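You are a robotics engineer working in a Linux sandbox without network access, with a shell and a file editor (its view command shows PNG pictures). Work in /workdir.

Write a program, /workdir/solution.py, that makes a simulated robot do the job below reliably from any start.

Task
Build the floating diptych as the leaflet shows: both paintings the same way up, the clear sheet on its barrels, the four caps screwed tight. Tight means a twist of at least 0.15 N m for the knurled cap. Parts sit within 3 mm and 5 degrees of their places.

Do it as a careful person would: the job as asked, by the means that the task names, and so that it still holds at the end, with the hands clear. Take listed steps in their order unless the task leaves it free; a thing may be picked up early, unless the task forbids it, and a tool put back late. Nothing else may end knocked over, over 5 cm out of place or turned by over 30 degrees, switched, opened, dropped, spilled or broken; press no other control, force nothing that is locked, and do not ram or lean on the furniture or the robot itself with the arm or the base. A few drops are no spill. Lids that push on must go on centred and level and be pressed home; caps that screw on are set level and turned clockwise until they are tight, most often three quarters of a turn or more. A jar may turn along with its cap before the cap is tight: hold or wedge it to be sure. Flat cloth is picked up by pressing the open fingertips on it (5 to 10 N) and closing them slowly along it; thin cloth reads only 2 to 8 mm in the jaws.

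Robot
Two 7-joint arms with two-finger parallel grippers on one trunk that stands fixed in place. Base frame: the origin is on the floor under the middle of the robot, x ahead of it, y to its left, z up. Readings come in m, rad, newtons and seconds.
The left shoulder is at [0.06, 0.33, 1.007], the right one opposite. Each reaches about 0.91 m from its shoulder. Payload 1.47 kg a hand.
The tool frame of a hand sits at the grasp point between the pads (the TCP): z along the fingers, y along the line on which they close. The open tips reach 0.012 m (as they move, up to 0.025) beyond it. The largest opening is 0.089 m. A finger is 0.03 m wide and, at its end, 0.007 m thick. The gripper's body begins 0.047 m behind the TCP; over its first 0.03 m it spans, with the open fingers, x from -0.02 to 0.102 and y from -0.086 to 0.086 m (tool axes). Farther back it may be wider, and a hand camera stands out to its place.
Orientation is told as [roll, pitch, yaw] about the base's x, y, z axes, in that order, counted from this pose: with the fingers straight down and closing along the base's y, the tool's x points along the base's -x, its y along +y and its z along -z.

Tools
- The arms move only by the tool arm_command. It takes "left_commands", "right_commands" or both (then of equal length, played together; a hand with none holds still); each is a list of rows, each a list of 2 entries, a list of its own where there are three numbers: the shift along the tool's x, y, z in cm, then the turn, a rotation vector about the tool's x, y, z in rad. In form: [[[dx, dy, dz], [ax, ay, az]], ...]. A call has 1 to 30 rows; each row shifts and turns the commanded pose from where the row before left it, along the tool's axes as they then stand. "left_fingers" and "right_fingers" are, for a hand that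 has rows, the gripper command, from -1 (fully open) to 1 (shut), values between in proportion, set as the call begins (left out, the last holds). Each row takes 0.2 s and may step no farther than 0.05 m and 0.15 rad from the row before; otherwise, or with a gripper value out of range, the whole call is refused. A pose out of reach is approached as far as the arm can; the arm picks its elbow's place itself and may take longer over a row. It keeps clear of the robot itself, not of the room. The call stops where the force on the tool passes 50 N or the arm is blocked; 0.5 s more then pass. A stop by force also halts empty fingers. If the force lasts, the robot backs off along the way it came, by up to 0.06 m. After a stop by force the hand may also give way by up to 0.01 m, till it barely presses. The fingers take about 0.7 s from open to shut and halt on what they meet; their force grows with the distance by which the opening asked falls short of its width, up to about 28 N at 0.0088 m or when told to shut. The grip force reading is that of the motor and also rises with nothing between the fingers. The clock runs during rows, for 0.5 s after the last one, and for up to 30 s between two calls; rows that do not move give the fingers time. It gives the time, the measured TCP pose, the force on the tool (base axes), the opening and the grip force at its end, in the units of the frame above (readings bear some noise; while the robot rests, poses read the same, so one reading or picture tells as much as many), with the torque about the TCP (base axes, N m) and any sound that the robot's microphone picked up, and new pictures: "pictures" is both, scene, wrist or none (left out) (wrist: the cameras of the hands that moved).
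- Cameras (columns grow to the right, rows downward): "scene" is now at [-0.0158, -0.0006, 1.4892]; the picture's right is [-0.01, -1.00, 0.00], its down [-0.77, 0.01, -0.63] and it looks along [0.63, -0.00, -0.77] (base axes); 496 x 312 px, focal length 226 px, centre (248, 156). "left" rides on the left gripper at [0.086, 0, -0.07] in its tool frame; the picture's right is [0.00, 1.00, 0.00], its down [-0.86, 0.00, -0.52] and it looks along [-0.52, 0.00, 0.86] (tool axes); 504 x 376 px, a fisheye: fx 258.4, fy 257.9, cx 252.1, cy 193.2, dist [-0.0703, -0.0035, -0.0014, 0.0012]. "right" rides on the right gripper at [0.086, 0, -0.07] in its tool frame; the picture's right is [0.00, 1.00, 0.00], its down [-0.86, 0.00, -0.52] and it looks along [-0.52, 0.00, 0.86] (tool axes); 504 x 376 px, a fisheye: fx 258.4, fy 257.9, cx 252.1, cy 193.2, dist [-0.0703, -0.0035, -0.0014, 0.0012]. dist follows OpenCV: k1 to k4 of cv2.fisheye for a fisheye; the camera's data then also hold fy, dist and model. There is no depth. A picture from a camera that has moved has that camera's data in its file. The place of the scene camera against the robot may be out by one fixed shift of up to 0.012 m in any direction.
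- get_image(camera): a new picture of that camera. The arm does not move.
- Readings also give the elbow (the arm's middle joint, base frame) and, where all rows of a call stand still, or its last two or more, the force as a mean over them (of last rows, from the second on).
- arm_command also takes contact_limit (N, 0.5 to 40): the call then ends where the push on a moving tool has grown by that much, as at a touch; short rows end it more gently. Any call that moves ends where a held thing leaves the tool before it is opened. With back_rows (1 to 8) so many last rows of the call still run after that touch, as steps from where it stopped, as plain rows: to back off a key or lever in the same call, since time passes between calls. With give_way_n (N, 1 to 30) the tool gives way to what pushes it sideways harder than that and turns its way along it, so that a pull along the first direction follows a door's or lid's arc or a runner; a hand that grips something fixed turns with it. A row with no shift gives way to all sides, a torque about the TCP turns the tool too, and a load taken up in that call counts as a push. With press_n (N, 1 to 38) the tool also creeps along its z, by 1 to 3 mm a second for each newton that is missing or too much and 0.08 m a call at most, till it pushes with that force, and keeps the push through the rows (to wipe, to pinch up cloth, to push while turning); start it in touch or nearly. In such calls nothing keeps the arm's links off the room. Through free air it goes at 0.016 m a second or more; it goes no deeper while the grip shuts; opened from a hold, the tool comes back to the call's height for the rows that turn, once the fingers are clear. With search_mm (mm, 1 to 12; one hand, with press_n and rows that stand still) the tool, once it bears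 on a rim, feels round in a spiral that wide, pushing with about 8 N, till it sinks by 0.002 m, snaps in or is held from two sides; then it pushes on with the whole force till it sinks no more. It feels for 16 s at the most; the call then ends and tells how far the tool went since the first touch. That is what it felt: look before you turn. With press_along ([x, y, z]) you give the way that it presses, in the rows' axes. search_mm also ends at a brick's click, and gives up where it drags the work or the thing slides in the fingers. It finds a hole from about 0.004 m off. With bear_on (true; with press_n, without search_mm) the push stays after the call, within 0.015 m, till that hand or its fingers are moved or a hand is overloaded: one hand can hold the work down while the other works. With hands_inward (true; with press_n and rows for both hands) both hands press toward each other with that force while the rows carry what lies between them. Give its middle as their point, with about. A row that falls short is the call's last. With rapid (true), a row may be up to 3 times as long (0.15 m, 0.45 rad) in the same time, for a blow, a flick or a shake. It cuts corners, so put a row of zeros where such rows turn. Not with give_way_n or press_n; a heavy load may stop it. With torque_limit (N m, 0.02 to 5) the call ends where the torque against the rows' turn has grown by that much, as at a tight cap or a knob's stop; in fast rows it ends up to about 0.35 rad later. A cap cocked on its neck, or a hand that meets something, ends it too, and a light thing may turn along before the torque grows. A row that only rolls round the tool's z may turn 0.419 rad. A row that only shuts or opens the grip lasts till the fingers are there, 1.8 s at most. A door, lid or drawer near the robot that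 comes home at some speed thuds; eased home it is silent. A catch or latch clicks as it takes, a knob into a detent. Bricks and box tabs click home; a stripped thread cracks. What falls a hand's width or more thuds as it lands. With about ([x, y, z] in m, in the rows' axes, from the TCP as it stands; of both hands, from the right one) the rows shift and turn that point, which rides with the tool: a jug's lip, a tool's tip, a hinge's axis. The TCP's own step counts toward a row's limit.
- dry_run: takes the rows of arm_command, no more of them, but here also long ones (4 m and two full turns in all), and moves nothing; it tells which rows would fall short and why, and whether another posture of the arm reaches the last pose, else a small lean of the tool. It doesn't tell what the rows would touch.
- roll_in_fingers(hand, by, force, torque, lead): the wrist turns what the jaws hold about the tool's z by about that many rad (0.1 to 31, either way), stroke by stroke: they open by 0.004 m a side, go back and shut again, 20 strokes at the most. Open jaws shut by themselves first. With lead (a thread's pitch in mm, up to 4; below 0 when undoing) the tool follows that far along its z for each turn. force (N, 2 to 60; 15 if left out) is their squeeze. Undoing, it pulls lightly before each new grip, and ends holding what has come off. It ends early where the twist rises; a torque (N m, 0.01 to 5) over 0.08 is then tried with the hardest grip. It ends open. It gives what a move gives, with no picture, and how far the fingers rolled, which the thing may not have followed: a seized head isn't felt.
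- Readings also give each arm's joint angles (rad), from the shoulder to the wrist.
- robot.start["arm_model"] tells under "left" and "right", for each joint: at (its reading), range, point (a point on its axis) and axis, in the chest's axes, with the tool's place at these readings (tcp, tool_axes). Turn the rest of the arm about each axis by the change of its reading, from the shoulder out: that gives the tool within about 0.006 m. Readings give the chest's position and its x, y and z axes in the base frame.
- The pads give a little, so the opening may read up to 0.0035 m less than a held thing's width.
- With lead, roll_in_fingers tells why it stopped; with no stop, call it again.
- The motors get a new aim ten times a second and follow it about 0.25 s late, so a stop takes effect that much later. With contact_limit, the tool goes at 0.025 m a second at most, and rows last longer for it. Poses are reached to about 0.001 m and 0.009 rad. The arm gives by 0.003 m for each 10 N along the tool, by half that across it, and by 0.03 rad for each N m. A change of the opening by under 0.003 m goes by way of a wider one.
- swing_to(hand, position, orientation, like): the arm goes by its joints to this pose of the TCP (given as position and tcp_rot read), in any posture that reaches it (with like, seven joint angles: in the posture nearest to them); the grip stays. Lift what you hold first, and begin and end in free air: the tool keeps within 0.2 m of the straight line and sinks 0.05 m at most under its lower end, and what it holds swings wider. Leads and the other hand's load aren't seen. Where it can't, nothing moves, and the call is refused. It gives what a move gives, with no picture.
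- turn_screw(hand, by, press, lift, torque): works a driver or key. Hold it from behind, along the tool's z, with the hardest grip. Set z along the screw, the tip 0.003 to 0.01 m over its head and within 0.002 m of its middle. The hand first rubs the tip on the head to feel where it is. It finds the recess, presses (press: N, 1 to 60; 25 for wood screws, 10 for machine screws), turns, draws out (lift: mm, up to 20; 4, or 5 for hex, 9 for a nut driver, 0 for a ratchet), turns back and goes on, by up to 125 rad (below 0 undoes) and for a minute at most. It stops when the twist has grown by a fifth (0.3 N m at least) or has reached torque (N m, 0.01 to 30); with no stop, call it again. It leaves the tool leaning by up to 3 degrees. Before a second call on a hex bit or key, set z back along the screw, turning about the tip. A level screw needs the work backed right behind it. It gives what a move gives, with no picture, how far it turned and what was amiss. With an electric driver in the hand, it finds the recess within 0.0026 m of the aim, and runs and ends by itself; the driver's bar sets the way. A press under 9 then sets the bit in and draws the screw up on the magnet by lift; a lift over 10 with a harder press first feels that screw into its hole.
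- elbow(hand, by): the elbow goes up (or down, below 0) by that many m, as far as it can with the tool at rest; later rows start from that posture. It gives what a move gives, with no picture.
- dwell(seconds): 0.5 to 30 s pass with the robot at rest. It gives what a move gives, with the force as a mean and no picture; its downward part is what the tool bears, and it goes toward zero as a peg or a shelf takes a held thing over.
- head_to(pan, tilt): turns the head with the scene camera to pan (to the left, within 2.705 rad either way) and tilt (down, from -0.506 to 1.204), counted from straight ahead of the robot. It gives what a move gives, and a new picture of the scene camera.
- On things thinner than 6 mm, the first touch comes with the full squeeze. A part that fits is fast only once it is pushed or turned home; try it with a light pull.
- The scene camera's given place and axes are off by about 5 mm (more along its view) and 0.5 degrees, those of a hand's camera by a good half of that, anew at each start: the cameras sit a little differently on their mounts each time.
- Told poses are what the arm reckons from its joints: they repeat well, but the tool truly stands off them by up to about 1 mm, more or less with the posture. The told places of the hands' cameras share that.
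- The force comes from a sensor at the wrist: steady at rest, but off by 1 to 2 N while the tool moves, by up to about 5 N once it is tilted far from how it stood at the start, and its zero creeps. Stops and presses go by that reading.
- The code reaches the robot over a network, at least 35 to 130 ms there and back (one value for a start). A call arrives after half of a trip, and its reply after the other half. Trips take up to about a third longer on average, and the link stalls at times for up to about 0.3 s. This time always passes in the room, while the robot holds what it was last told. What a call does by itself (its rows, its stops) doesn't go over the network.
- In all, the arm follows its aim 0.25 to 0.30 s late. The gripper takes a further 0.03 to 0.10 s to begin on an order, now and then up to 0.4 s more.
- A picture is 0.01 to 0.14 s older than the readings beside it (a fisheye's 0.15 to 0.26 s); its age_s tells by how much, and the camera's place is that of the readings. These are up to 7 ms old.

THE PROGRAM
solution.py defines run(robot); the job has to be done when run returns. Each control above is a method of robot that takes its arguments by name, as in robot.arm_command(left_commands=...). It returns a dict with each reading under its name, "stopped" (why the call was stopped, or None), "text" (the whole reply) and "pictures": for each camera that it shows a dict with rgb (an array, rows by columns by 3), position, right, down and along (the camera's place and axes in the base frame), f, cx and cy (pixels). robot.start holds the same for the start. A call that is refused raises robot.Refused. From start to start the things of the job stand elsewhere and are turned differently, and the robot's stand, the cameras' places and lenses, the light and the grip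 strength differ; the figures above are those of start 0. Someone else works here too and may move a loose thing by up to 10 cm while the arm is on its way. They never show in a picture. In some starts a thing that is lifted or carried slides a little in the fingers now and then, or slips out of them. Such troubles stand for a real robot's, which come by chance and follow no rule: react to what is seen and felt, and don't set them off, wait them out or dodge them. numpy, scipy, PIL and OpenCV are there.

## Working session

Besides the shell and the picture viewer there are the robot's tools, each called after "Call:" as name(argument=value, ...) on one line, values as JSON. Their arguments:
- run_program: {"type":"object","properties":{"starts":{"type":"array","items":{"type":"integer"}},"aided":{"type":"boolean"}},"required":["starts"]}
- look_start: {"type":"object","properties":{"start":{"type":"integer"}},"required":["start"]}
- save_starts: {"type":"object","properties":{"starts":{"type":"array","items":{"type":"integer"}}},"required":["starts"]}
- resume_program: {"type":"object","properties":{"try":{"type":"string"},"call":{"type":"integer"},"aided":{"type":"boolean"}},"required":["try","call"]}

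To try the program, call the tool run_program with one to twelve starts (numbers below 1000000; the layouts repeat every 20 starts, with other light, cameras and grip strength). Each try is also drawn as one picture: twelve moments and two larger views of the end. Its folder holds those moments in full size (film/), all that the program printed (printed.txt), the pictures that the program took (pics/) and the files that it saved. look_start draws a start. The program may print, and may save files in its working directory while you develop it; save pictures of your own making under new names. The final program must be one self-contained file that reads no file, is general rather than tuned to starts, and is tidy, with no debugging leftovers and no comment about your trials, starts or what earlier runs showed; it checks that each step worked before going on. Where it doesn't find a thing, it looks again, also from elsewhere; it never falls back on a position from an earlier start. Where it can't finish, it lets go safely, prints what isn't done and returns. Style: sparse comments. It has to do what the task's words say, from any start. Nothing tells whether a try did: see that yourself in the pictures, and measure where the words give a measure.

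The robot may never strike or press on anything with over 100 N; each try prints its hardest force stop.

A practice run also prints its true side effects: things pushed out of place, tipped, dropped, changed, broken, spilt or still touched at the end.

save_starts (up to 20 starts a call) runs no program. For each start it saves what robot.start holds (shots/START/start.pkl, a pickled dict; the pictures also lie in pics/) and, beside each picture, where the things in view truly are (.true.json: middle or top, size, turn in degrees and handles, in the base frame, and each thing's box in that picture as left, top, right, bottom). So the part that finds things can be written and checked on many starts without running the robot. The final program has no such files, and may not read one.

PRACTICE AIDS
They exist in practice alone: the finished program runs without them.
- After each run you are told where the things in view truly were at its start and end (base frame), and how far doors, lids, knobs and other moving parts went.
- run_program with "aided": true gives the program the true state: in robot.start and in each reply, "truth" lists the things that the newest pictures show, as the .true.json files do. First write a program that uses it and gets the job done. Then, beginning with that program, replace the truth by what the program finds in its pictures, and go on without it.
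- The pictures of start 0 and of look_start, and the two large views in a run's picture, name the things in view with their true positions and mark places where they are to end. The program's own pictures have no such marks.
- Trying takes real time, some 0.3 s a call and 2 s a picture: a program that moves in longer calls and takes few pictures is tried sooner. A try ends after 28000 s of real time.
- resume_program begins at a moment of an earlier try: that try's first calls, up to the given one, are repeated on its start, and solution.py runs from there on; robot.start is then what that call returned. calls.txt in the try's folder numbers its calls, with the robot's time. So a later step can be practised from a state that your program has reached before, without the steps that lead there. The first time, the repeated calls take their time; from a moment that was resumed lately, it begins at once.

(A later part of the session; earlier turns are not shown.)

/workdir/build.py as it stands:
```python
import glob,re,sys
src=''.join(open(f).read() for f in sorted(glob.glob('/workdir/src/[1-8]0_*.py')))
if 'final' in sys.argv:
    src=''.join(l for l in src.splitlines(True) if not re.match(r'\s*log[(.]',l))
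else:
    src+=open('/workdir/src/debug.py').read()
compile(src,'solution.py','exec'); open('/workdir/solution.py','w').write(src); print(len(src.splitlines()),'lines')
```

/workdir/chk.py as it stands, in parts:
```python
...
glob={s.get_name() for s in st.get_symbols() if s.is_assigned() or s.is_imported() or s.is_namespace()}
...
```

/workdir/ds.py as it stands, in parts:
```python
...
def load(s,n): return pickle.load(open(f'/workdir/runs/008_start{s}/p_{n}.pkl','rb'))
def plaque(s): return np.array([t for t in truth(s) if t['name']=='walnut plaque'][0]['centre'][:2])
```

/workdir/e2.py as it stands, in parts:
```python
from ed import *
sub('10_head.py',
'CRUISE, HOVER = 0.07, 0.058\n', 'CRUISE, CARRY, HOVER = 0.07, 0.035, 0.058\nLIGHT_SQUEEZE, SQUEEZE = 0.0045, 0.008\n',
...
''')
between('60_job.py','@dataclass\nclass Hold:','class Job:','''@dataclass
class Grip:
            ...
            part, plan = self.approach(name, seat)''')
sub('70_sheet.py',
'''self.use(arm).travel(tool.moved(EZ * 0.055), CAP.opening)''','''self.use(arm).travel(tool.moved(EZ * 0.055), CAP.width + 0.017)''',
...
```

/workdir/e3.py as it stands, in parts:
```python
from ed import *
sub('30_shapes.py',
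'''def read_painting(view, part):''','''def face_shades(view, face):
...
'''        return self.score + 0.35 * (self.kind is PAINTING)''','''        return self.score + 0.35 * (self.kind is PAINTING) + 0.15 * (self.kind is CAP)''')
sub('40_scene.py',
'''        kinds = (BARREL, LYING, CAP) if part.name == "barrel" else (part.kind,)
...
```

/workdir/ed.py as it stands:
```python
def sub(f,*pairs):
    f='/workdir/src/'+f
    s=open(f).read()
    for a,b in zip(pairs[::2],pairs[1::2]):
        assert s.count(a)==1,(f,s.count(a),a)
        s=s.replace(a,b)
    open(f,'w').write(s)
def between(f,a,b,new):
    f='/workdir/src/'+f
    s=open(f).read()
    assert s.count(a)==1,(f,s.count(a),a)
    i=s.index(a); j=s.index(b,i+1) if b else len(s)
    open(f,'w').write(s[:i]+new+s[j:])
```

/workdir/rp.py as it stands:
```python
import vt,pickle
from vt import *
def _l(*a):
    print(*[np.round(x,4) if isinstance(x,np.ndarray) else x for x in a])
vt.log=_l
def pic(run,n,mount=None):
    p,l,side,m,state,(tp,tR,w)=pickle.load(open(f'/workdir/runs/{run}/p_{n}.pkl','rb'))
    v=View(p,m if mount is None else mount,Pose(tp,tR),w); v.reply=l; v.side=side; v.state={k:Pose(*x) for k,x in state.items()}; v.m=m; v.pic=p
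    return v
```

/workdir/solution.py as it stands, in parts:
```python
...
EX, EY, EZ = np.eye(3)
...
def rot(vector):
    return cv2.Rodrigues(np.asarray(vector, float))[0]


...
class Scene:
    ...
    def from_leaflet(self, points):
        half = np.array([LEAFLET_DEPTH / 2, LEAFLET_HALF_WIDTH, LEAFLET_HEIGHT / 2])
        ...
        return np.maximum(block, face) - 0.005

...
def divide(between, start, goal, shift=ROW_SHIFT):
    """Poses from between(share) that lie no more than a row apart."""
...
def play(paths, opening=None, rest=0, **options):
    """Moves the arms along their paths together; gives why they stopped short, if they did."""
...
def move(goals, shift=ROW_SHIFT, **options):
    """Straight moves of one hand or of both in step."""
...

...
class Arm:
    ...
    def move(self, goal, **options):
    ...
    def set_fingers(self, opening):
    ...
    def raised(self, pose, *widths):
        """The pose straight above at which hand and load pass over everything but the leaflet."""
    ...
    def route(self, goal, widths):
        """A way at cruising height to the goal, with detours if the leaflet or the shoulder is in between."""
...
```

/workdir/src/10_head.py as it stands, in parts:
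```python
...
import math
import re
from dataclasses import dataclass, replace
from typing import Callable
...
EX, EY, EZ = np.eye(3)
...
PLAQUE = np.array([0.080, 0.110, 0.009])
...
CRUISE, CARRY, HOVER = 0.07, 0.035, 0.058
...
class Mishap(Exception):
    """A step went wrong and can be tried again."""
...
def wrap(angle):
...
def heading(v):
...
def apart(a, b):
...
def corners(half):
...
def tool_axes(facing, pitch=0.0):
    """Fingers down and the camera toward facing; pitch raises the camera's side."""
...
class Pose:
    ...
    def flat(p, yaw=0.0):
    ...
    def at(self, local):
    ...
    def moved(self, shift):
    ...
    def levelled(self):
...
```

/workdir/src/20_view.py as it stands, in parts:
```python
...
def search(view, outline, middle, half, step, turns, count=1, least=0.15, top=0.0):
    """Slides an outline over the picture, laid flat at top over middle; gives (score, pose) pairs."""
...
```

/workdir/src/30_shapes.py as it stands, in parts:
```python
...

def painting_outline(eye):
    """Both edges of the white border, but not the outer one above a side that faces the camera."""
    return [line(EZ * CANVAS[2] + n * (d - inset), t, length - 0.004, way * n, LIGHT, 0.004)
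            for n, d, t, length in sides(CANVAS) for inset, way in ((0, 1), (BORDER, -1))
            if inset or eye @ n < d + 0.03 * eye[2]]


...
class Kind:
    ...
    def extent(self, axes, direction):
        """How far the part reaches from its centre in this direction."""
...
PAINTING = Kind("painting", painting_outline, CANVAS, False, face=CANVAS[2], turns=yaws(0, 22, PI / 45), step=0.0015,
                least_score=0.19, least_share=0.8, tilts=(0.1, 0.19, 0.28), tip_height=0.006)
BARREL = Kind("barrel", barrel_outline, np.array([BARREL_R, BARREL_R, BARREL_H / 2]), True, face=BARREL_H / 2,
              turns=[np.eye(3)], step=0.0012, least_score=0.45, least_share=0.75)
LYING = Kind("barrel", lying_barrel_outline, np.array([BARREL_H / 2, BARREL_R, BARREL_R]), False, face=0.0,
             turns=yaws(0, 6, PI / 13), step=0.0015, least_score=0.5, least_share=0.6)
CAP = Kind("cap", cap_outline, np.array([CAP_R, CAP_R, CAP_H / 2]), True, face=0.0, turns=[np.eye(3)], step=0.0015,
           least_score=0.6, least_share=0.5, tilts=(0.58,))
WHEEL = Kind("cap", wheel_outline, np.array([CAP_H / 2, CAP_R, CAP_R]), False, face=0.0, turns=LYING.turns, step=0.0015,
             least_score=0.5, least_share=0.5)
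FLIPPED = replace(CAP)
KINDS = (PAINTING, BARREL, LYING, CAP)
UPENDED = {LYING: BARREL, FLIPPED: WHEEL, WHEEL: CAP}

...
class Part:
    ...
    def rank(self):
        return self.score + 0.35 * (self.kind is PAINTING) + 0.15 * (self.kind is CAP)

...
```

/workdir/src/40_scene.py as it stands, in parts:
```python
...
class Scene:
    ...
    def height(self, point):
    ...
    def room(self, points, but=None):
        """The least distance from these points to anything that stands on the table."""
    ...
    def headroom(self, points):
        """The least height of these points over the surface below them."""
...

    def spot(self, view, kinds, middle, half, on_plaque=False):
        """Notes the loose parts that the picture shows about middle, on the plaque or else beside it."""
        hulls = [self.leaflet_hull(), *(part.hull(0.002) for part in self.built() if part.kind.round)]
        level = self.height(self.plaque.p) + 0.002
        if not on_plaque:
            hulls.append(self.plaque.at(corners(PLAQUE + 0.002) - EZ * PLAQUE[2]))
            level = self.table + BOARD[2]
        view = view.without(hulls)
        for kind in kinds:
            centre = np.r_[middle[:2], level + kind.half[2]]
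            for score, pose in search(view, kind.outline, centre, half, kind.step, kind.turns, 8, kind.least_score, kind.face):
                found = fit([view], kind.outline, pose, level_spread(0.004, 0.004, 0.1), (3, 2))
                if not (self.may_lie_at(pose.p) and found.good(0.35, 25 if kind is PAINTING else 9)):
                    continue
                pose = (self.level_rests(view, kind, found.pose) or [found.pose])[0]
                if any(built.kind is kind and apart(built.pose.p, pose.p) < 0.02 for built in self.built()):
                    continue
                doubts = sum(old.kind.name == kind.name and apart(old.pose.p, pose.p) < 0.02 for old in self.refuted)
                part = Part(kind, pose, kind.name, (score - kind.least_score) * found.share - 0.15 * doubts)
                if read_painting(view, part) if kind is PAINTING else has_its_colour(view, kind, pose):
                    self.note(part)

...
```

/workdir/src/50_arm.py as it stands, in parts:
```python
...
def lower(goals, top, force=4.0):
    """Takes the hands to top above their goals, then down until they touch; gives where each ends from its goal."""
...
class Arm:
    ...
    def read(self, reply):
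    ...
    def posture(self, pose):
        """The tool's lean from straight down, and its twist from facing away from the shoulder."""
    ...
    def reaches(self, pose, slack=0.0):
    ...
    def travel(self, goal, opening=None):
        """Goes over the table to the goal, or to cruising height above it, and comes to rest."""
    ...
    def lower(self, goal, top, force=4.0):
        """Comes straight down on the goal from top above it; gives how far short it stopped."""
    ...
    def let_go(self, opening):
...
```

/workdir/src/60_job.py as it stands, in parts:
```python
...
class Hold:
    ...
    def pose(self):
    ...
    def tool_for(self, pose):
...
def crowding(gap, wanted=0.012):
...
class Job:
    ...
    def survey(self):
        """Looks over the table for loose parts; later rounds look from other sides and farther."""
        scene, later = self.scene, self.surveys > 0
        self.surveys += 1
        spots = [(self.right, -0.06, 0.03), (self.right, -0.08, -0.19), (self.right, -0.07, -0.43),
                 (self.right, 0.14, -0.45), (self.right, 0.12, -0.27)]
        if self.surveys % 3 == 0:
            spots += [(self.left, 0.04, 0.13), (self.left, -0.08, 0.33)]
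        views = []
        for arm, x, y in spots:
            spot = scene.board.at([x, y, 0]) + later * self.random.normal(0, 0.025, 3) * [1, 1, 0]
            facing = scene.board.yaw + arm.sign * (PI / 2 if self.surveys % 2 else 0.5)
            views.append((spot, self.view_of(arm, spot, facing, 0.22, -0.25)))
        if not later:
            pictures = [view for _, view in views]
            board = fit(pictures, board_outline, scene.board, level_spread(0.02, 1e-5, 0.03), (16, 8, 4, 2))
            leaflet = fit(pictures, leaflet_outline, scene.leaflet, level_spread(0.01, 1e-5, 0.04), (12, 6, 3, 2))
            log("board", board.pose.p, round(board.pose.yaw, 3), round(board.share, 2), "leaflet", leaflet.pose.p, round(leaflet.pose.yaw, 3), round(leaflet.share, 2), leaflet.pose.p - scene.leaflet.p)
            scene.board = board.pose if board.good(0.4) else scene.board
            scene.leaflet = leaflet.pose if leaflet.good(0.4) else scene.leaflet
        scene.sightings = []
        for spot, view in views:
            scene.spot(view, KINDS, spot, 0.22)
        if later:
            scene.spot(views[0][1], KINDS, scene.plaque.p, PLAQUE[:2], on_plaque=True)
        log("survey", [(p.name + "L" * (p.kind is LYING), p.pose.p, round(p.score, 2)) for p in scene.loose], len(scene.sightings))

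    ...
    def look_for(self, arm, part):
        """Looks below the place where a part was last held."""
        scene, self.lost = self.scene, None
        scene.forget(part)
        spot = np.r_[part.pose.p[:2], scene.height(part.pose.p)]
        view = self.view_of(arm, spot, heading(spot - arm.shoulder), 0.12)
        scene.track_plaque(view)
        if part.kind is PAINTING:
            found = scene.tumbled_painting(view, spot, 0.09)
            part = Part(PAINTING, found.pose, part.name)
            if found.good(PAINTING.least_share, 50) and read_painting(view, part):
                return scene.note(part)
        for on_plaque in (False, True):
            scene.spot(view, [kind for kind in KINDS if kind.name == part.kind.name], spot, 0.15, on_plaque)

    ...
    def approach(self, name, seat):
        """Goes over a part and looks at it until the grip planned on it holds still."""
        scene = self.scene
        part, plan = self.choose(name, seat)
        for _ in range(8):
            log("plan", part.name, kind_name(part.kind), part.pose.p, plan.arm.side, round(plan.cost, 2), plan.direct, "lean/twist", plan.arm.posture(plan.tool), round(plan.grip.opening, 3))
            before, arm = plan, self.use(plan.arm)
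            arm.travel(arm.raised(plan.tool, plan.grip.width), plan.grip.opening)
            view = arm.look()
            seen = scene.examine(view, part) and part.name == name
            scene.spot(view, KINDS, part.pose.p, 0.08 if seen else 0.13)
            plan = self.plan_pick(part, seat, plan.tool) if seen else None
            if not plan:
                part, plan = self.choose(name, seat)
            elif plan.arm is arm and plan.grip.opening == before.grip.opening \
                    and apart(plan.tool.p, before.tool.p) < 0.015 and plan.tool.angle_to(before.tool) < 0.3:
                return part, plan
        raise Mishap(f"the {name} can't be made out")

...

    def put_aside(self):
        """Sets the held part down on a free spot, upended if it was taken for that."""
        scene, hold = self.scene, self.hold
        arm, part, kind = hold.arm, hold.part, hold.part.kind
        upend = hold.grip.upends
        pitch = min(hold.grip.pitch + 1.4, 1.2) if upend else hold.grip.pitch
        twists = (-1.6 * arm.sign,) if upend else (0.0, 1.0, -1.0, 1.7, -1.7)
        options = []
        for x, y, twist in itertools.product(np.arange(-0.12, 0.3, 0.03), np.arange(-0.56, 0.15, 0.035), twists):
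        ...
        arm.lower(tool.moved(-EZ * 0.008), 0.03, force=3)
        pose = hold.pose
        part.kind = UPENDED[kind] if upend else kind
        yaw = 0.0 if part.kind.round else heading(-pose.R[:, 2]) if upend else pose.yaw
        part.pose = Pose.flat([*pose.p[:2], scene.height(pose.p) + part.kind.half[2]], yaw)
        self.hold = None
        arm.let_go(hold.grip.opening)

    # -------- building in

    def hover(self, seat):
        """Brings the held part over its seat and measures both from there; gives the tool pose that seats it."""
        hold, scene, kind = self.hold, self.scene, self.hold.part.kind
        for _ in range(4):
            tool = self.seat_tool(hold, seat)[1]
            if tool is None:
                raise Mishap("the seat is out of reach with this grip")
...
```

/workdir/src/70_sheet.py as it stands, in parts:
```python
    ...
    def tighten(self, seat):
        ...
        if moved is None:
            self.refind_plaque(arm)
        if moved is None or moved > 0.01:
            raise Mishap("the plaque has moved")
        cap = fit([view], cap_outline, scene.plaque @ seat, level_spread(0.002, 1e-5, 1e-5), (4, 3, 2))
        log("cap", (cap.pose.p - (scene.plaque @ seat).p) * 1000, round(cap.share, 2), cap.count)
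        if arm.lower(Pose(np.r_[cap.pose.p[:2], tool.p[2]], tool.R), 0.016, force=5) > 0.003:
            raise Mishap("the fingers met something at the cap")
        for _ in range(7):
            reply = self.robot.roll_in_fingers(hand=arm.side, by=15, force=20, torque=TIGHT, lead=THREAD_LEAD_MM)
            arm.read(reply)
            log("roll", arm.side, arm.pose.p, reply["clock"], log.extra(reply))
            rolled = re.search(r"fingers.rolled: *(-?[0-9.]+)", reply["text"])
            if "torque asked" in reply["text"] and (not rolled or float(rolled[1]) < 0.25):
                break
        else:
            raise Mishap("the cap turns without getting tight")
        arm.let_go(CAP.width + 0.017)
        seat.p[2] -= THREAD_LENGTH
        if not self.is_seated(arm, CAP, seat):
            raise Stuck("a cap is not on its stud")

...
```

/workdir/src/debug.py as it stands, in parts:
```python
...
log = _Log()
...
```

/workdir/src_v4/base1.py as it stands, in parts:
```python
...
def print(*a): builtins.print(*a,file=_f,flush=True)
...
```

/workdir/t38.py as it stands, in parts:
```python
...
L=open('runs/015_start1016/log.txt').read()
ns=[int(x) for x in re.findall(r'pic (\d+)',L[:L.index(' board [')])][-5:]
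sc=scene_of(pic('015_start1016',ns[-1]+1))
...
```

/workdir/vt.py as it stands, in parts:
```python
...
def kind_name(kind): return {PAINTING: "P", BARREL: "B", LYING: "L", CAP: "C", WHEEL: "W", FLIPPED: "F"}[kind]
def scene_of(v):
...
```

```bash
cd /workdir; cat > t39.py <<'E'
from rp import *
vt.log=lambda *a:None
sc=scene_of(pic('015_start1016',17))
spots=[(-0.06, 0.03), (-0.08, -0.19), (-0.07, -0.43),(0.14, -0.45), (0.12, -0.27)]
for n,(x,y) in zip(range(12,17),spots):
    v=pic('015_start1016',n); s2=scene_of(pic('015_start1016',17)); s2.spot(v,KINDS,sc.board.at([x,y,0]),0.22); sc.spot(v,KINDS,sc.board.at([x,y,0]),0.22)
    print(n,[(kind_name(s.kind),s.pose.p[:2].round(3).tolist(),round(s.score,2)) for s in s2.sightings if apart(s.pose.p,[0.666,-0.323])<0.05])
print([(kind_name(s.kind),s.pose.p[:2].round(3).tolist(),round(s.score,2)) for s in sc.sightings])
E
python t39.py
```

```text
12 []
13 [('C', [0.668, -0.322], 0.1)]
14 []
15 [('C', [0.666, -0.321], 0.19)]
16 [('C', [0.666, -0.322], 0.11)]
[('P', [0.412, -0.189], 0.54), ('P', [0.383, -0.231], 0.03), ('B', [0.528, -0.358], 0.46), ('B', [0.486, -0.356], 0.46), ('B', [0.595, -0.267], 0.43), ('B', [0.42, -0.236], 0.02), ('C', [0.53, -0.23], 0.19), ('B', [0.443, -0.447], 0.38), ('C', [0.666, -0.321], 0.19), ('C', [0.823, -0.43], 0.14), ('P', [0.569, -0.466], 0.32), ('C', [0.674, -0.255], 0.18)]
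```

```bash
cd /workdir; cat > rolls.py <<'E'
import glob,re,sys
for d in sorted(sum((glob.glob(f'runs/{r}_*') for r in sys.argv[1:]),[])):
    seqs=[]
    for l in open(d+'/log.txt'):
        if '== tightening' in l: seqs.append([])
        m=re.search(r'roll (\w)\w+ .*fingers rolled: (-?[\d.]+) strokes: (\d+)(.*)',l)
        if m: seqs[-1].append('%.1f/%s%s'%(float(m[2]),m[3],'T' if 'torque asked' in m[4] else '?'+m[4][9:70] if 'stopped' in m[4] else ''))
    if seqs: print(d[5:],' | '.join(' '.join(s) for s in seqs))
E
python rolls.py 009 010 011 014
```

```text
010_start44  |  |  | 
010_start47 15.0/6 4.6/4T | 15.0/6 4.0/5T | 15.0/6 3.9/4T | 15.0/6 4.3/4T
010_start56 15.0/6 3.9/5T | 15.0/6 3.9/4T | 15.0/6 4.4/4T | 15.0/6 4.5/4T
011_start44 15.0/6 4.4/4T | 15.0/6 3.9/4T | 15.0/6 3.9/4T | 15.0/6 8.3/7T
011_start46 15.0/6 4.1/4T | 15.0/6 4.6/4T | 15.0/6 4.4/4T | 15.0/6 7.7/8T
011_start58 15.0/6 4.0/4T | 15.0/6 4.1/5T | 15.0/6 4.1/4T | 15.0/6 4.0/4T
014_start41 15.0/6 4.1/4T 0.0/2T | 15.0/6 4.1/4T 0.0/2T | 15.0/6 4.1/5T 3.6/5T 2.8/4T 0.0/2T | 15.0/6 4.4/5T 0.0/2T
014_start59 15.0/6 3.9/4T 0.0/2T | 15.0/6 4.1/5T 0.0/2T | 15.0/6 4.1/5T 0.0/2T | 15.0/6 4.0/4T 0.0/2T
014_start60 15.0/6 4.3/4T 0.0/2T | 15.0/6 6.8/6T 0.0/2T | 15.0/6 4.1/4T 0.4/2T 0.8/2T 0.0/2T | 15.0/6 4.1/4T 9.5/9T 0.0/2T
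014_start63 15.0/6 4.3/5T 0.0/2T | 15.0/6 4.2/5T 2.9/5T 0.0/2T | 15.0/6 9.1/8T 4.3/6T 0.0/2T | 15.0/6 4.2/4T 0.0/2T
```

```bash
cd /workdir; cat > e4.py <<'E'
from ed import *
between('60_job.py','    def put_aside(','    # -------- building in','''    def free_spot(self):
        """The tool pose that sets the held part down in the clear, where it is easy to take again."""
        scene, hold = self.scene, self.hold
        arm, part, kind, upend = hold.arm, hold.part, hold.part.kind, hold.grip.upends
        pitch = min(hold.grip.pitch + 1.4, 1.2) if upend else hold.grip.pitch
        twists = np.array([-1.6, -1.2, -2.0]) * arm.sign if upend else (0.0, 1.0, -1.0, 1.7, -1.7)
        options = []
        for x, y, twist in itertools.product(np.arange(-0.12, 0.3, 0.03), np.arange(-0.56, 0.15, 0.035), twists):
            spot = scene.board.at([x, y, 0])
            floors = {scene.height(spot + nudge) for nudge in corners(kind.half.max() + 0.02)}
            if len(floors) > 1 or max(floors) > scene.board.p[2] + 0.001:
                continue
            outward = heading(spot - arm.shoulder)
            pose = Pose(spot, tool_axes(outward + twist, pitch) @ hold.offset.R)
            pose = pose.levelled() if kind is PAINTING else pose
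            pose.p[2] = max(floors) + kind.extent(pose.R, EZ)
            askew = max(0.0, abs(wrap(pose.yaw - outward)) - 1.8) * (kind is PAINTING)
            cramped = max(0.0, (0.44 if upend else 0.38) - apart(spot, arm.shoulder)) + 0.3 * max(0.0, -0.06 - x)
            cost = 3 * apart(spot, scene.plaque.p) + 0.1 * abs(twist - twists[0]) + 2 * askew + 12 * cramped
            options.append((cost, pose))
        best, least = None, math.inf
        for cost, pose in sorted(options, key=lambda option: option[0]):
            tool = hold.tool_for(pose)
            if cost < least and arm.reaches(tool) and arm.reaches(tool.moved(EZ * CRUISE)):
                points = arm.points(tool, hold.grip.opening)
                gap = min(scene.room(pose.at(corners(kind.half)), but=part) - 0.02, scene.room(points, but=part))
                if gap > 0.005 and cost + crowding(gap, 0.025) < least and scene.headroom(points) > -0.003:
                    best, least = tool, cost + crowding(gap, 0.025)
        if best is None:
            raise Mishap("there is no free spot on the table")
        log("aside", part.name, (best @ hold.offset).p, upend, round(least, 2), arm.posture(best))
        return best

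    def put_aside(self):
        """Sets the held part down on a free spot, upended if it was taken for that."""
        hold, tool = self.hold, self.free_spot()
        arm, part = hold.arm, hold.part
        arm.travel(tool)
        for force in (3, 6):
            if arm.lower(tool.moved(-EZ * 0.008), 0.03, force) < 0.012:
                break
        pose, yaw = hold.pose, hold.pose.yaw
        if hold.grip.upends:
            part.kind, yaw = UPENDED[part.kind], heading(-pose.R[:, 2])
        part.pose = Pose.flat([*pose.p[:2], self.scene.height(pose.p) + part.kind.half[2]], yaw)
        self.hold = None
        arm.let_go(hold.grip.opening)

''')
sub('60_job.py',
'''            scene.spot(view, KINDS, spot, 0.22)
        if later:
            scene.spot(views[0][1], KINDS, scene.plaque.p, PLAQUE[:2], on_plaque=True)
        log("survey", [(p.name + "L" * (p.kind is LYING), p.pose.p''','''            scene.spot(view, spot, 0.22)
        if later:
            scene.spot(views[0][1], scene.plaque.p, PLAQUE[:2], on_plaque=True)
        log("survey", [(p.name[0] + kind_name(p.kind), p.pose.p''',
'''            scene.spot(view, [kind for kind in KINDS if kind.name == part.kind.name], spot, 0.15, on_plaque)''',
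'''            scene.spot(view, spot, 0.15, on_plaque)''',
'''scene.spot(view, KINDS, part.pose.p, 0.08 if seen else 0.13)''','''scene.spot(view, part.pose.p, 0.08 if seen else 0.13)''')
sub('40_scene.py','def spot(self, view, kinds, middle, half, on_plaque=False):','def spot(self, view, middle, half, on_plaque=False):',
'''        for kind in kinds:
            centre''','''        for kind in (PAINTING, BARREL, LYING, CAP, WHEEL):
            centre''')
sub('30_shapes.py','KINDS = (PAINTING, BARREL, LYING, CAP)\n','',
'''0.15 * (self.kind is CAP)''','''0.15 * (self.kind is CAP) - 0.1 * (self.kind is WHEEL)''')
sub('70_sheet.py',
'''        for _ in range(7):
            reply = self.robot.roll_in_fingers''','''        stops = 0
        for _ in range(6):
            reply = self.robot.roll_in_fingers''',
'''            rolled = re.search(r"fingers.rolled: *(-?[0-9.]+)", reply["text"])
            if "torque asked" in reply["text"] and (not rolled or float(rolled[1]) < 0.25):
                break
''','''            stops = stops + 1 if "torque asked" in reply["text"] else 0
            if stops == 2:
                break
''')
sub('10_head.py','import re\n','')
E
python e4.py; python build.py; python chk.py | grep -v "unused local"
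cat > t40.py <<'E'
# replay surveys of the logged runs with the present spotting; compare with truth layouts
from rp import *
import re,glob,time
vt.log=lambda *a:None
import json
spots=[(-0.06, 0.03), (-0.08, -0.19), (-0.07, -0.43),(0.14, -0.45), (0.12, -0.27)]
for d in sorted(glob.glob('runs/01[145]_*')):
    L=open(d+'/log.txt').read()
    if ' board [' not in L: continue
    ns=[int(x) for x in re.findall(r'pic (\d+)',L[:L.index(' board [')])][-5:]
    try: sc=scene_of(pic(d[5:],ns[-1]+1))
    except Exception as e: continue
    lay=int(d.split('start')[1])%20
    T={}
    for f in glob.glob(f'shots/{lay}/pics/*.true.json')+glob.glob(f'shots/{lay}/*.true.json'):
        j=json.load(open(f)); j=j if isinstance(j,list) else j.get('things',j.get('truth',[]))
        for t in j:
            if any(k in t['name'] for k in ('cap','barrel','painting')): T[tuple(t.get('centre',t.get('middle')))]=t['name']
    t0=time.time()
    for n,(x,y) in zip(ns,spots): sc.spot(pic(d[5:],n),sc.board.at([x,y,0]),0.22)
    miss=[(nm,p) for p,nm in T.items() if not any(apart(p,s.pose.p)<0.015 and s.kind.name in nm for s in sc.loose)]
    false=[(kind_name(s.kind),s.pose.p[:2].round(2).tolist(),round(s.score,2)) for s in sc.loose if not any(apart(p,s.pose.p)<0.015 and s.kind.name in nm for p,nm in T.items())]
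    print(d[5:],len(T),''.join(kind_name(s.kind) for s in sc.loose),len(sc.sightings),'miss',miss,'false',false,round(time.time()-t0,1))
E
python t40.py
```

```text
1867 lines
unused globals []
long lines 35
011_start42 10 PPBBBBCCCC 12 miss [] false [] 3.1
011_start44 10 PPBBBBCCCC 16 miss [('knurled cap', (0.596, -0.133, 0.756))] false [('C', [0.59, -0.12], 0.2)] 3.2
011_start46 10 PPBBBBCCCC 13 miss [] false [] 3.2
011_start52 10 PPBBBLCCCC 11 miss [] false [] 3.3
011_start58 10 PPBBBBCCC 12 miss [('knurled cap', (0.45, -0.306, 0.756))] false [] 3.3
011_start59 10 PPBBBBCCCC 17 miss [] false [] 3.3
011_start60 10 PPBBBLCCCC 12 miss [('spacer barrel', (0.794, -0.33, 0.749))] false [('L', [0.46, -0.03], 0.15)] 3.2
011_start63 10 PPBBBLCCCC 13 miss [] false [] 3.2
014_start41 10 PPBBBBCCCC 11 miss [('evening painting', (0.725, -0.136, 0.747))] false [('P', [0.49, 0.01], 0.01)] 3.1
014_start42 10 PPBBBBCCCC 14 miss [] false [] 3.2
014_start52 10 PPBBBLCCCC 11 miss [] false [] 3.1
014_start59 10 PPBBBBCCCC 14 miss [] false [] 3.3
014_start60 10 PPBBBLCCCC 13 miss [] false [] 3.2
014_start63 10 PPBBBLCCCC 13 miss [] false [] 3.3
015_start1002 10 PPBBBBCCC 14 miss [('knurled cap', (0.541, -0.401, 0.756))] false [] 3.4
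015_start1006 10 PPBBBBCCCC 17 miss [] false [] 3.5
015_start1010 10 PBBBBCCC 10 miss [('evening painting', (0.617, -0.395, 0.747)), ('knurled cap', (0.444, -0.371, 0.747))] false [] 3.5
015_start1016 10 PPBBBBCCCC 12 miss [] false [] 3.5
```

```bash
cd /workdir; cat > x2.py <<'E'


_travel = Arm.travel
_faults = {"n": 0, "rng": None}


def _faulty_travel(self, goal, opening=None):
    if _faults["rng"] is None:
        _faults["rng"] = np.random.default_rng(int(abs(self.pose.p.sum()) * 1e6))
    rng = _faults["rng"]
    if len(self.load) and _faults["n"] < 7 and rng.random() < 0.36 and apart(goal.p, self.pose.p) > 0.03:
        _faults["n"] += 1
        path = self.route(self.raised(goal), (self.width,))
        part = path[:int(len(path) * rng.uniform(0, 1.05))]
        steps = [pose for a, b in zip([self.pose] + part, part) for pose in divide(functools.partial(a.toward, b), a, b, 0.04)]
        if steps:
            play({self: steps}, rest=1)
        before, width = self.pose, self.width
        big = width > 0.04
        for _ in range(20):
            angle = rng.uniform(0.0, 0.3) if big else rng.uniform(0.3, 1.0)
            tilted = self.raised(Pose(before.p, before.R @ rot(EY * angle * rng.choice([-1, 1]))))
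            if self.reaches(tilted) and self.scene.from_leaflet(self.points(tilted)).min() > 0.03:
                self.move(tilted)
                break
        self.set_fingers(width + 0.012)
        self.set_fingers(width - 0.004)
        self.move(before)
        log("FAULT", _faults["n"], round(width, 3), round(angle, 2), (self.pose @ Pose.flat(self.load.mean(0))).p)
        raise Mishap("injected drop")
    return _travel(self, goal, opening)


Arm.travel = _faulty_travel
E
python build.py; cat x2.py >> solution.py
```

```text
1867 lines
```

Call:
run_program(starts=[1020,1023,1024,1027,1029,1032,1034,1038], aided=true)

```text
start 1020: the program ran to its end; ended at 1958 s after 977 calls; force stops 0; side effects: none; picture: runs/016_start1020/film.png
truly, at the start (base frame, m): summer painting middle [0.487, 0.153, 0.756], turned -51.0 degrees; evening painting middle [0.675, -0.17, 0.756], turned -90.0 degrees; clear cover sheet middle [0.625, 0.32, 0.796], turned -90.0 degrees; spacer barrel middle [0.713, -0.491, 0.751], turned 164.0 degrees; spacer barrel middle [0.463, -0.055, 0.76], turned 145.0 degrees; spacer barrel middle [0.794, -0.33, 0.749], turned 93.0 degrees; spacer barrel middle [0.696, -0.325, 0.76], turned -179.0 degrees; knurled cap middle [0.497, -0.113, 0.756], turned -62.0 degrees; knurled cap middle [0.433, -0.22, 0.753], turned -61.0 degrees; knurled cap middle [0.497, -0.464, 0.747], turned 152.0 degrees; knurled cap middle [0.777, -0.256, 0.753], turned -141.0 degrees; blue work board middle [0.605, 0.02, 0.767], turned -90.0 degrees; walnut plaque middle [0.635, 0.02, 0.774], turned -90.0 degrees
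truly, at the end (base frame, m): summer painting middle [0.634, 0.057, 0.77], turned -90.0 degrees; evening painting middle [0.634, -0.018, 0.77], turned -90.0 degrees; clear cover sheet middle [0.634, 0.02, 0.791], turned -91.0 degrees; spacer barrel middle [0.693, 0.109, 0.778], turned 174.0 degrees; spacer barrel middle [0.574, 0.11, 0.778], turned -122.0 degrees; knurled cap middle [0.694, 0.109, 0.8], turned -68.0 degrees; knurled cap middle [0.574, 0.11, 0.8], turned -34.0 degrees; knurled cap middle [0.693, -0.071, 0.8], turned -126.0 degrees; knurled cap middle [0.573, -0.07, 0.8], turned -134.0 degrees
The diptych is built.

start 1023: the program ran to its end; ended at 1507 s after 950 calls; force stops 0; side effects: none; picture: runs/016_start1023/film.png
truly, at the start (base frame, m): summer painting middle [0.406, -0.201, 0.756], turned 139.0 degrees; evening painting middle [0.334, -0.008, 0.756], turned -131.0 degrees; clear cover sheet middle [0.475, 0.32, 0.796], turned -90.0 degrees; spacer barrel middle [0.439, -0.437, 0.749], turned -170.0 degrees; spacer barrel middle [0.295, -0.331, 0.76], turned -171.0 degrees; spacer barrel middle [0.301, -0.133, 0.76], turned -118.0 degrees; spacer barrel middle [0.526, -0.286, 0.76], turned 137.0 degrees; knurled cap middle [0.557, -0.226, 0.756], turned -15.0 degrees; knurled cap middle [0.282, -0.175, 0.752], turned -165.0 degrees; knurled cap middle [0.338, -0.427, 0.753], turned -76.0 degrees; knurled cap middle [0.309, -0.282, 0.756], turned 46.0 degrees; walnut plaque middle [0.485, 0.02, 0.774], turned -90.0 degrees; blue work board middle [0.455, 0.02, 0.767], turned -90.0 degrees; diptych leaflet middle [0.74, 0.144, 0.873], turned -93.0 degrees
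truly, at the end (base frame, m): summer painting middle [0.439, -0.1, 0.784], turned -167.0 degrees; evening painting middle [0.334, -0.008, 0.756], turned -131.0 degrees; clear cover sheet middle [0.475, 0.32, 0.796], turned -90.0 degrees; spacer barrel middle [0.439, -0.437, 0.749], turned -170.0 degrees; spacer barrel middle [0.295, -0.331, 0.76], turned -171.0 degrees; spacer barrel middle [0.301, -0.133, 0.76], turned -118.0 degrees; spacer barrel middle [0.526, -0.286, 0.76], turned 137.0 degrees; knurled cap middle [0.557, -0.226, 0.756], turned -15.0 degrees; knurled cap middle [0.282, -0.175, 0.752], turned -165.0 degrees; knurled cap middle [0.338, -0.427, 0.753], turned -76.0 degrees; knurled cap middle [0.309, -0.282, 0.756], turned 46.0 degrees
Not finished, stopped at setting the summer painting: the summer can't be made out.

start 1024: the program ran to its end; ended at 777 s after 519 calls; force stops 0; side effects: none; picture: runs/016_start1024/film.png
truly, at the start (base frame, m): summer painting middle [0.353, -0.216, 0.756], turned 70.0 degrees; evening painting middle [0.691, -0.273, 0.753], turned 19.0 degrees; clear cover sheet middle [0.525, 0.32, 0.796], turned -90.0 degrees; spacer barrel middle [0.654, -0.171, 0.76], turned 18.0 degrees; spacer barrel middle [0.541, -0.203, 0.76], turned 144.0 degrees; spacer barrel middle [0.648, -0.415, 0.76], turned -41.0 degrees; spacer barrel middle [0.528, -0.313, 0.76], turned -106.0 degrees; knurled cap middle [0.368, -0.305, 0.756], turned -127.0 degrees; knurled cap middle [0.556, -0.259, 0.756], turned -157.0 degrees; knurled cap middle [0.564, -0.377, 0.756], turned -79.0 degrees; knurled cap middle [0.596, -0.133, 0.756], turned 128.0 degrees; blue work board middle [0.505, 0.02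, 0.767], turned -90.0 degrees; walnut plaque middle [0.535, 0.02, 0.774], turned -90.0 degrees; diptych leaflet middle [0.814, 0.054, 0.873], turned -87.0 degrees
truly, at the end (base frame, m): summer painting middle [0.42, -0.091, 0.756], turned -6.0 degrees; evening painting middle [0.691, -0.273, 0.753], turned 19.0 degrees; clear cover sheet middle [0.525, 0.32, 0.796], turned -90.0 degrees; spacer barrel middle [0.654, -0.171, 0.76], turned 18.0 degrees; spacer barrel middle [0.541, -0.203, 0.76], turned 144.0 degrees; spacer barrel middle [0.648, -0.415, 0.76], turned -41.0 degrees; spacer barrel middle [0.528, -0.313, 0.76], turned -106.0 degrees; knurled cap middle [0.368, -0.305, 0.756], turned -127.0 degrees; knurled cap middle [0.556, -0.259, 0.756], turned -157.0 degrees; knurled cap middle [0.564, -0.377, 0.756], turned -79.0 degrees; knurled cap middle [0.596, -0.133, 0.756], turned 128.0 degrees
Not finished, stopped at setting the summer painting: no summer is to be seen that a hand can get at.

start 1027: the program ran to its end; ended at 2400 s after 1295 calls; force stops 0; side effects: none; picture: runs/016_start1027/film.png
truly, at the start (base frame, m): summer painting middle [0.402, -0.081, 0.756], turned 12.0 degrees; evening painting middle [0.61, -0.127, 0.753], turned 109.0 degrees; clear cover sheet middle [0.425, 0.42, 0.796], turned -90.0 degrees; spacer barrel middle [0.52, -0.288, 0.76], turned 152.0 degrees; spacer barrel middle [0.244, -0.135, 0.76], turned -147.0 degrees; spacer barrel middle [0.303, 0.104, 0.76], turned -130.0 degrees; spacer barrel middle [0.448, -0.279, 0.76], turned -84.0 degrees; knurled cap middle [0.407, -0.211, 0.756], turned -79.0 degrees; knurled cap middle [0.226, -0.058, 0.747], turned -50.0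 degrees; knurled cap middle [0.317, -0.24, 0.756], turned 124.0 degrees; knurled cap middle [0.568, -0.278, 0.756], turned -29.0 degrees; walnut plaque middle [0.435, 0.12, 0.774], turned -90.0 degrees; blue work board middle [0.405, 0.12, 0.767], turned -90.0 degrees; diptych leaflet middle [0.713, 0.193, 0.873], turned -86.0 degrees
truly, at the end (base frame, m): summer painting middle [0.435, 0.157, 0.77], turned -90.0 degrees; evening painting middle [0.434, 0.083, 0.77], turned -90.0 degrees; clear cover sheet middle [0.425, 0.42, 0.796], turned -90.0 degrees; spacer barrel middle [0.495, 0.211, 0.778], turned -172.0 degrees; spacer barrel middle [0.43, -0.011, 0.758], turned 129.0 degrees; spacer barrel middle [0.375, 0.211, 0.778], turned -129.0 degrees; spacer barrel middle [0.495, 0.031, 0.778], turned -54.0 degrees; knurled cap middle [0.407, -0.211, 0.756], turned -79.0 degrees; knurled cap middle [0.226, -0.058, 0.747], turned -50.0 degrees; knurled cap middle [0.317, -0.24, 0.756], turned 124.0 degrees; knurled cap middle [0.568, -0.278, 0.756], turned -29.0 degrees
Not finished, stopped at setting a barrel: no barrel is to be seen that a hand can get at.

start 1029: the program ran to its end; ended at 1036 s after 376 calls; force stops 0; side effects: none; picture: runs/016_start1029/film.png
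truly, at the start (base frame, m): summer painting middle [0.375, -0.054, 0.756], turned -83.0 degrees; evening painting middle [0.46, -0.404, 0.756], turned 146.0 degrees; clear cover sheet middle [0.525, 0.27, 0.796], turned -90.0 degrees; spacer barrel middle [0.382, -0.119, 0.76], turned -71.0 degrees; spacer barrel middle [0.357, -0.364, 0.76], turned -7.0 degrees; spacer barrel middle [0.353, -0.451, 0.76], turned 89.0 degrees; spacer barrel middle [0.624, -0.264, 0.76], turned -158.0 degrees; knurled cap middle [0.677, -0.348, 0.753], turned -109.0 degrees; knurled cap middle [0.631, -0.479, 0.752], turned -19.0 degrees; knurled cap middle [0.36, -0.402, 0.756], turned -81.0 degrees; knurled cap middle [0.548, -0.361, 0.756], turned 28.0 degrees; walnut plaque middle [0.535, -0.03, 0.774], turned -90.0 degrees; blue work board middle [0.505, -0.03, 0.767], turned -90.0 degrees; diptych leaflet middle [0.786, -0.056, 0.873], turned -90.0 degrees
truly, at the end (base frame, m): summer painting middle [0.534, 0.006, 0.77], turned -90.0 degrees; evening painting middle [0.533, -0.069, 0.77], turned -90.0 degrees; clear cover sheet middle [0.534, -0.032, 0.791], turned -90.0 degrees; spacer barrel middle [0.594, 0.059, 0.778], turned -56.0 degrees; spacer barrel middle [0.473, -0.121, 0.778], turned 92.0 degrees; spacer barrel middle [0.593, -0.122, 0.778], turned -95.0 degrees; knurled cap middle [0.473, -0.121, 0.8], turned -69.0 degrees; knurled cap middle [0.474, 0.059, 0.8], turned -50.0 degrees
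The diptych is built.

start 1032: the program ran to its end; ended at 1107 s after 432 calls; force stops 0; side effects: none; picture: runs/016_start1032/film.png
truly, at the start (base frame, m): summer painting middle [0.436, -0.06, 0.756], turned 104.0 degrees; evening painting middle [0.393, 0.052, 0.756], turned -165.0 degrees; clear cover sheet middle [0.575, 0.42, 0.796], turned -90.0 degrees; spacer barrel middle [0.414, -0.362, 0.751], turned -40.0 degrees; spacer barrel middle [0.534, -0.332, 0.749], turned -1.0 degrees; spacer barrel middle [0.625, -0.317, 0.76], turned 59.0 degrees; spacer barrel middle [0.635, -0.197, 0.76], turned -56.0 degrees; knurled cap middle [0.513, -0.148, 0.756], turned 111.0 degrees; knurled cap middle [0.673, -0.31, 0.756], turned -171.0 degrees; knurled cap middle [0.593, -0.201, 0.756], turned 97.0 degrees; knurled cap middle [0.364, -0.128, 0.747], turned -19.0 degrees; blue work board middle [0.555, 0.12, 0.767], turned -90.0 degrees; walnut plaque middle [0.585, 0.12, 0.774], turned -90.0 degrees; diptych leaflet middle [0.857, 0.044, 0.873], turned -94.0 degrees
truly, at the end (base frame, m): summer painting middle [0.585, 0.157, 0.77], turned -90.0 degrees; evening painting middle [0.585, 0.083, 0.77], turned -90.0 degrees; clear cover sheet middle [0.585, 0.12, 0.791], turned -90.0 degrees; spacer barrel middle [0.525, 0.209, 0.778], turned 7.0 degrees; spacer barrel middle [0.525, 0.031, 0.778], turned 150.0 degrees; spacer barrel middle [0.645, 0.031, 0.778], turned 103.0 degrees; spacer barrel middle [0.644, 0.211, 0.778], turned -26.0 degrees; knurled cap middle [0.644, 0.21, 0.8], turned 105.0 degrees; knurled cap middle [0.645, 0.03, 0.8], turned -158.0 degrees; knurled cap middle [0.525, 0.03, 0.8], turned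 117.0 degrees; knurled cap middle [0.524, 0.21, 0.8], turned -37.0 degrees
The diptych is built.

start 1034: the program ran to its end; ended at 1728 s after 725 calls; force stops 0; side effects: none; picture: runs/016_start1034/film.png
truly, at the start (base frame, m): summer painting middle [0.4, -0.117, 0.756], turned -111.0 degrees; evening painting middle [0.394, 0.022, 0.756], turned -96.0 degrees; clear cover sheet middle [0.525, 0.37, 0.796], turned -90.0 degrees; spacer barrel middle [0.47, -0.336, 0.76], turned 13.0 degrees; spacer barrel middle [0.714, -0.281, 0.751], turned -137.0 degrees; spacer barrel middle [0.641, -0.02, 0.76], turned -90.0 degrees; spacer barrel middle [0.432, -0.207, 0.76], turned -72.0 degrees; knurled cap middle [0.36, -0.203, 0.756], turned -60.0 degrees; knurled cap middle [0.335, -0.256, 0.754], turned 4.0 degrees; knurled cap middle [0.599, -0.171, 0.756], turned -162.0 degrees; knurled cap middle [0.401, -0.328, 0.756], turned -65.0 degrees; walnut plaque middle [0.535, 0.07, 0.774], turned -90.0 degrees; blue work board middle [0.505, 0.07, 0.767], turned -90.0 degrees; diptych leaflet middle [0.796, 0.021, 0.873], turned -95.0 degrees
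truly, at the end (base frame, m): summer painting middle [0.535, 0.106, 0.77], turned -89.0 degrees; evening painting middle [0.536, 0.033, 0.77], turned -89.0 degrees; clear cover sheet middle [0.535, 0.068, 0.791], turned -89.0 degrees; spacer barrel middle [0.594, 0.16, 0.778], turned 44.0 degrees; spacer barrel middle [0.597, -0.02, 0.778], turned -62.0 degrees; spacer barrel middle [0.475, 0.158, 0.778], turned 148.0 degrees; spacer barrel middle [0.476, -0.021, 0.778], turned -40.0 degrees; knurled cap middle [0.476, -0.021, 0.8], turned -51.0 degrees; knurled cap middle [0.474, 0.159, 0.8], turned 50.0 degrees; knurled cap middle [0.596, -0.02, 0.8], turned 163.0 degrees; knurled cap middle [0.594, 0.16, 0.8], turned -53.0 degrees
The diptych is built.

start 1038: the program ran to its end; ended at 1127 s after 451 calls; force stops 0; side effects: none; picture: runs/016_start1038/film.png
truly, at the start (base frame, m): summer painting middle [0.381, 0.039, 0.756], turned 98.0 degrees; evening painting middle [0.596, -0.098, 0.756], turned 0.0 degrees; clear cover sheet middle [0.525, 0.42, 0.796], turned -90.0 degrees; spacer barrel middle [0.584, -0.202, 0.76], turned -61.0 degrees; spacer barrel middle [0.668, -0.302, 0.76], turned 3.0 degrees; spacer barrel middle [0.648, -0.17, 0.76], turned 73.0 degrees; spacer barrel middle [0.438, -0.231, 0.76], turned 114.0 degrees; knurled cap middle [0.605, -0.301, 0.756], turned 35.0 degrees; knurled cap middle [0.354, -0.096, 0.756], turned -170.0 degrees; knurled cap middle [0.518, -0.294, 0.756], turned 143.0 degrees; knurled cap middle [0.45, -0.306, 0.756], turned 12.0 degrees; blue work board middle [0.505, 0.12, 0.767], turned -90.0 degrees; walnut plaque middle [0.535, 0.12, 0.774], turned -90.0 degrees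; diptych leaflet middle [0.793, 0.132, 0.873], turned -89.0 degrees
truly, at the end (base frame, m): summer painting middle [0.533, 0.157, 0.77], turned -90.0 degrees; evening painting middle [0.535, 0.083, 0.77], turned -89.0 degrees; clear cover sheet middle [0.534, 0.121, 0.791], turned -89.0 degrees; spacer barrel middle [0.593, 0.211, 0.778], turned -27.0 degrees; spacer barrel middle [0.475, 0.029, 0.778], turned 84.0 degrees; spacer barrel middle [0.473, 0.209, 0.778], turned -72.0 degrees; spacer barrel middle [0.596, 0.03, 0.778], turned 157.0 degrees; knurled cap middle [0.475, 0.029, 0.8], turned 54.0 degrees; knurled cap middle [0.595, 0.031, 0.8], turned 159.0 degrees; knurled cap middle [0.593, 0.211, 0.8], turned 158.0 degrees; knurled cap middle [0.473, 0.209, 0.8], turned 27.0 degrees
The diptych is built.
```

```bash
cd /workdir; for s in 1020 1023 1024 1027 1029 1032 1034 1038; do echo "--- $s surveys $(grep -c ' survey ' runs/016_start$s/log.txt)"; grep "FAULT\|MISHAP\|SOUND\|CRASH\|SLID" runs/016_start$s/log.txt | grep -v "injected" | cut -c1-130 | head -24; done
```

```text
--- 1020 surveys 21
119 MISHAP setting a barrel the fingers missed the barrel
144 MISHAP setting a barrel stopped in row 16 (right hand): the held thing left the tool; the commanded pose is now the measured o
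162 FAULT 1 0.018 0.67 [0.6958 -0.1199 0.8291]
198 FAULT 2 0.019 0.5 [0.7409 -0.2716 0.7931]
300 MISHAP setting a barrel the barrel can't be made out
324 MISHAP setting a barrel the barrel can't be made out
400 MISHAP setting a cap the cap slipped out
444 MISHAP setting a cap stopped in row 16 (right hand): the held thing left the tool; the commanded pose is now the measured one
487 MISHAP setting a cap the cap slipped out
507 FAULT 3 0.025 1 [0.4690 -0.1948 0.8003]
525 FAULT 4 0.025 0.71 [0.5152 -0.0340 0.8260]
537 MISHAP setting a cap the cap can't be made out in the fingers
745 MISHAP setting a cap the cap can't be made out
820 FAULT 5 0.025 0.39 [0.6157 -0.1333 0.8254]
836 FAULT 6 0.025 0.45 [0.5877 -0.0838 0.8254]
--- 1023 surveys 37
74 FAULT 1 0.056 0.13 [0.4295 -0.1254 0.8272]
92 FAULT 2 0.056 0.1 [0.4376 -0.0926 0.8340]
295 MISHAP setting the summer painting the summer can't be made out
362 MISHAP setting the summer painting the summer can't be made out
565 MISHAP setting the summer painting the summer can't be made out
671 MISHAP setting the summer painting the summer can't be made out
794 MISHAP setting the summer painting the summer can't be made out
948 MISHAP setting the summer painting the summer can't be made out
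--- 1024 surveys 22
75 FAULT 1 0.056 0.12 [0.4353 -0.0934 0.8270]
144 MISHAP setting the summer painting no summer is to be seen that a hand can get at
206 MISHAP setting the summer painting no summer is to be seen that a hand can get at
268 MISHAP setting the summer painting no summer is to be seen that a hand can get at
330 MISHAP setting the summer painting no summer is to be seen that a hand can get at
392 MISHAP setting the summer painting no summer is to be seen that a hand can get at
455 MISHAP setting the summer painting no summer is to be seen that a hand can get at
517 MISHAP setting the summer painting no summer is to be seen that a hand can get at
--- 1027 surveys 68
67 FAULT 1 0.056 0.05 [0.4297 0.1202 0.8276]
134 FAULT 2 0.018 0.94 [0.4259 -0.0146 0.8291]
333 MISHAP setting a barrel the barrel can't be made out
414 MISHAP setting a barrel no barrel is to be seen that a hand can get at
590 MISHAP setting a barrel the barrel can't be made out
664 MISHAP setting a barrel no barrel is to be seen that a hand can get at
858 MISHAP setting a barrel no barrel is to be seen that a hand can get at
1050 MISHAP setting a barrel no barrel is to be seen that a hand can get at
1213 MISHAP setting a barrel the barrel can't be made out
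1293 MISHAP setting a barrel no barrel is to be seen that a hand can get at
--- 1029 surveys 1
122 FAULT 1 0.019 0.38 [0.5301 -0.2086 0.8261]
140 FAULT 2 0.019 0.55 [0.5791 -0.1370 0.8294]
301 FAULT 3 0.025 0.95 [0.5687 -0.3055 0.7976]
344 FAULT 4 0.025 0.46 [0.5866 -0.2608 0.8005]
--- 1032 surveys 2
150 FAULT 1 0.019 0.73 [0.6045 -0.0845 0.8118]
177 FAULT 2 0.018 0.41 [0.5597 -0.0067 0.8286]
238 FAULT 3 0.025 0.59 [0.6338 0.1268 0.8250]
313 FAULT 4 0.025 0.54 [0.4567 0.0640 0.8248]
325 MISHAP setting a cap stopped in row 10 (right hand): the held thing left the tool; the commanded pose is now the measured one
341 FAULT 5 0.025 0.35 [0.4819 0.1294 0.8234]
359 FAULT 6 0.025 0.67 [0.5030 0.1485 0.8261]
--- 1034 surveys 19
92 FAULT 1 0.019 0.99 [0.5188 -0.0100 0.8300]
137 MISHAP setting a barrel the barrel can't be made out in the fingers
169 FAULT 2 0.022 0.37 [0.5355 -0.0654 0.8303]
306 MISHAP setting a barrel the barrel can't be made out
428 MISHAP setting a barrel the barrel can't be made out
460 FAULT 3 0.014 0.34 [0.5363 -0.0818 0.8318]
475 FAULT 4 0.019 0.83 [0.5032 -0.1012 0.8291]
490 FAULT 5 0.019 0.78 [0.4867 -0.1162 0.8188]
563 FAULT 6 0.025 0.49 [0.4477 -0.0659 0.8242]
579 FAULT 7 0.025 0.92 [0.4815 -0.0097 0.8260]
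--- 1038 surveys 1
111 FAULT 1 0.018 0.68 [0.6163 -0.0717 0.8202]
127 FAULT 2 0.018 0.9 [0.5635 -0.0047 0.8306]
186 FAULT 3 0.019 0.46 [0.6159 -0.0731 0.8196]
216 FAULT 4 0.018 0.85 [0.4714 0.0064 0.8296]
246 FAULT 5 0.019 0.36 [0.5360 -0.0597 0.8268]
261 FAULT 6 0.018 0.64 [0.5226 -0.0589 0.8277]
391 SLID
419 MISHAP setting a cap stopped in row 16 (right hand): the held thing left the tool; the commanded pose is now the measured one
```

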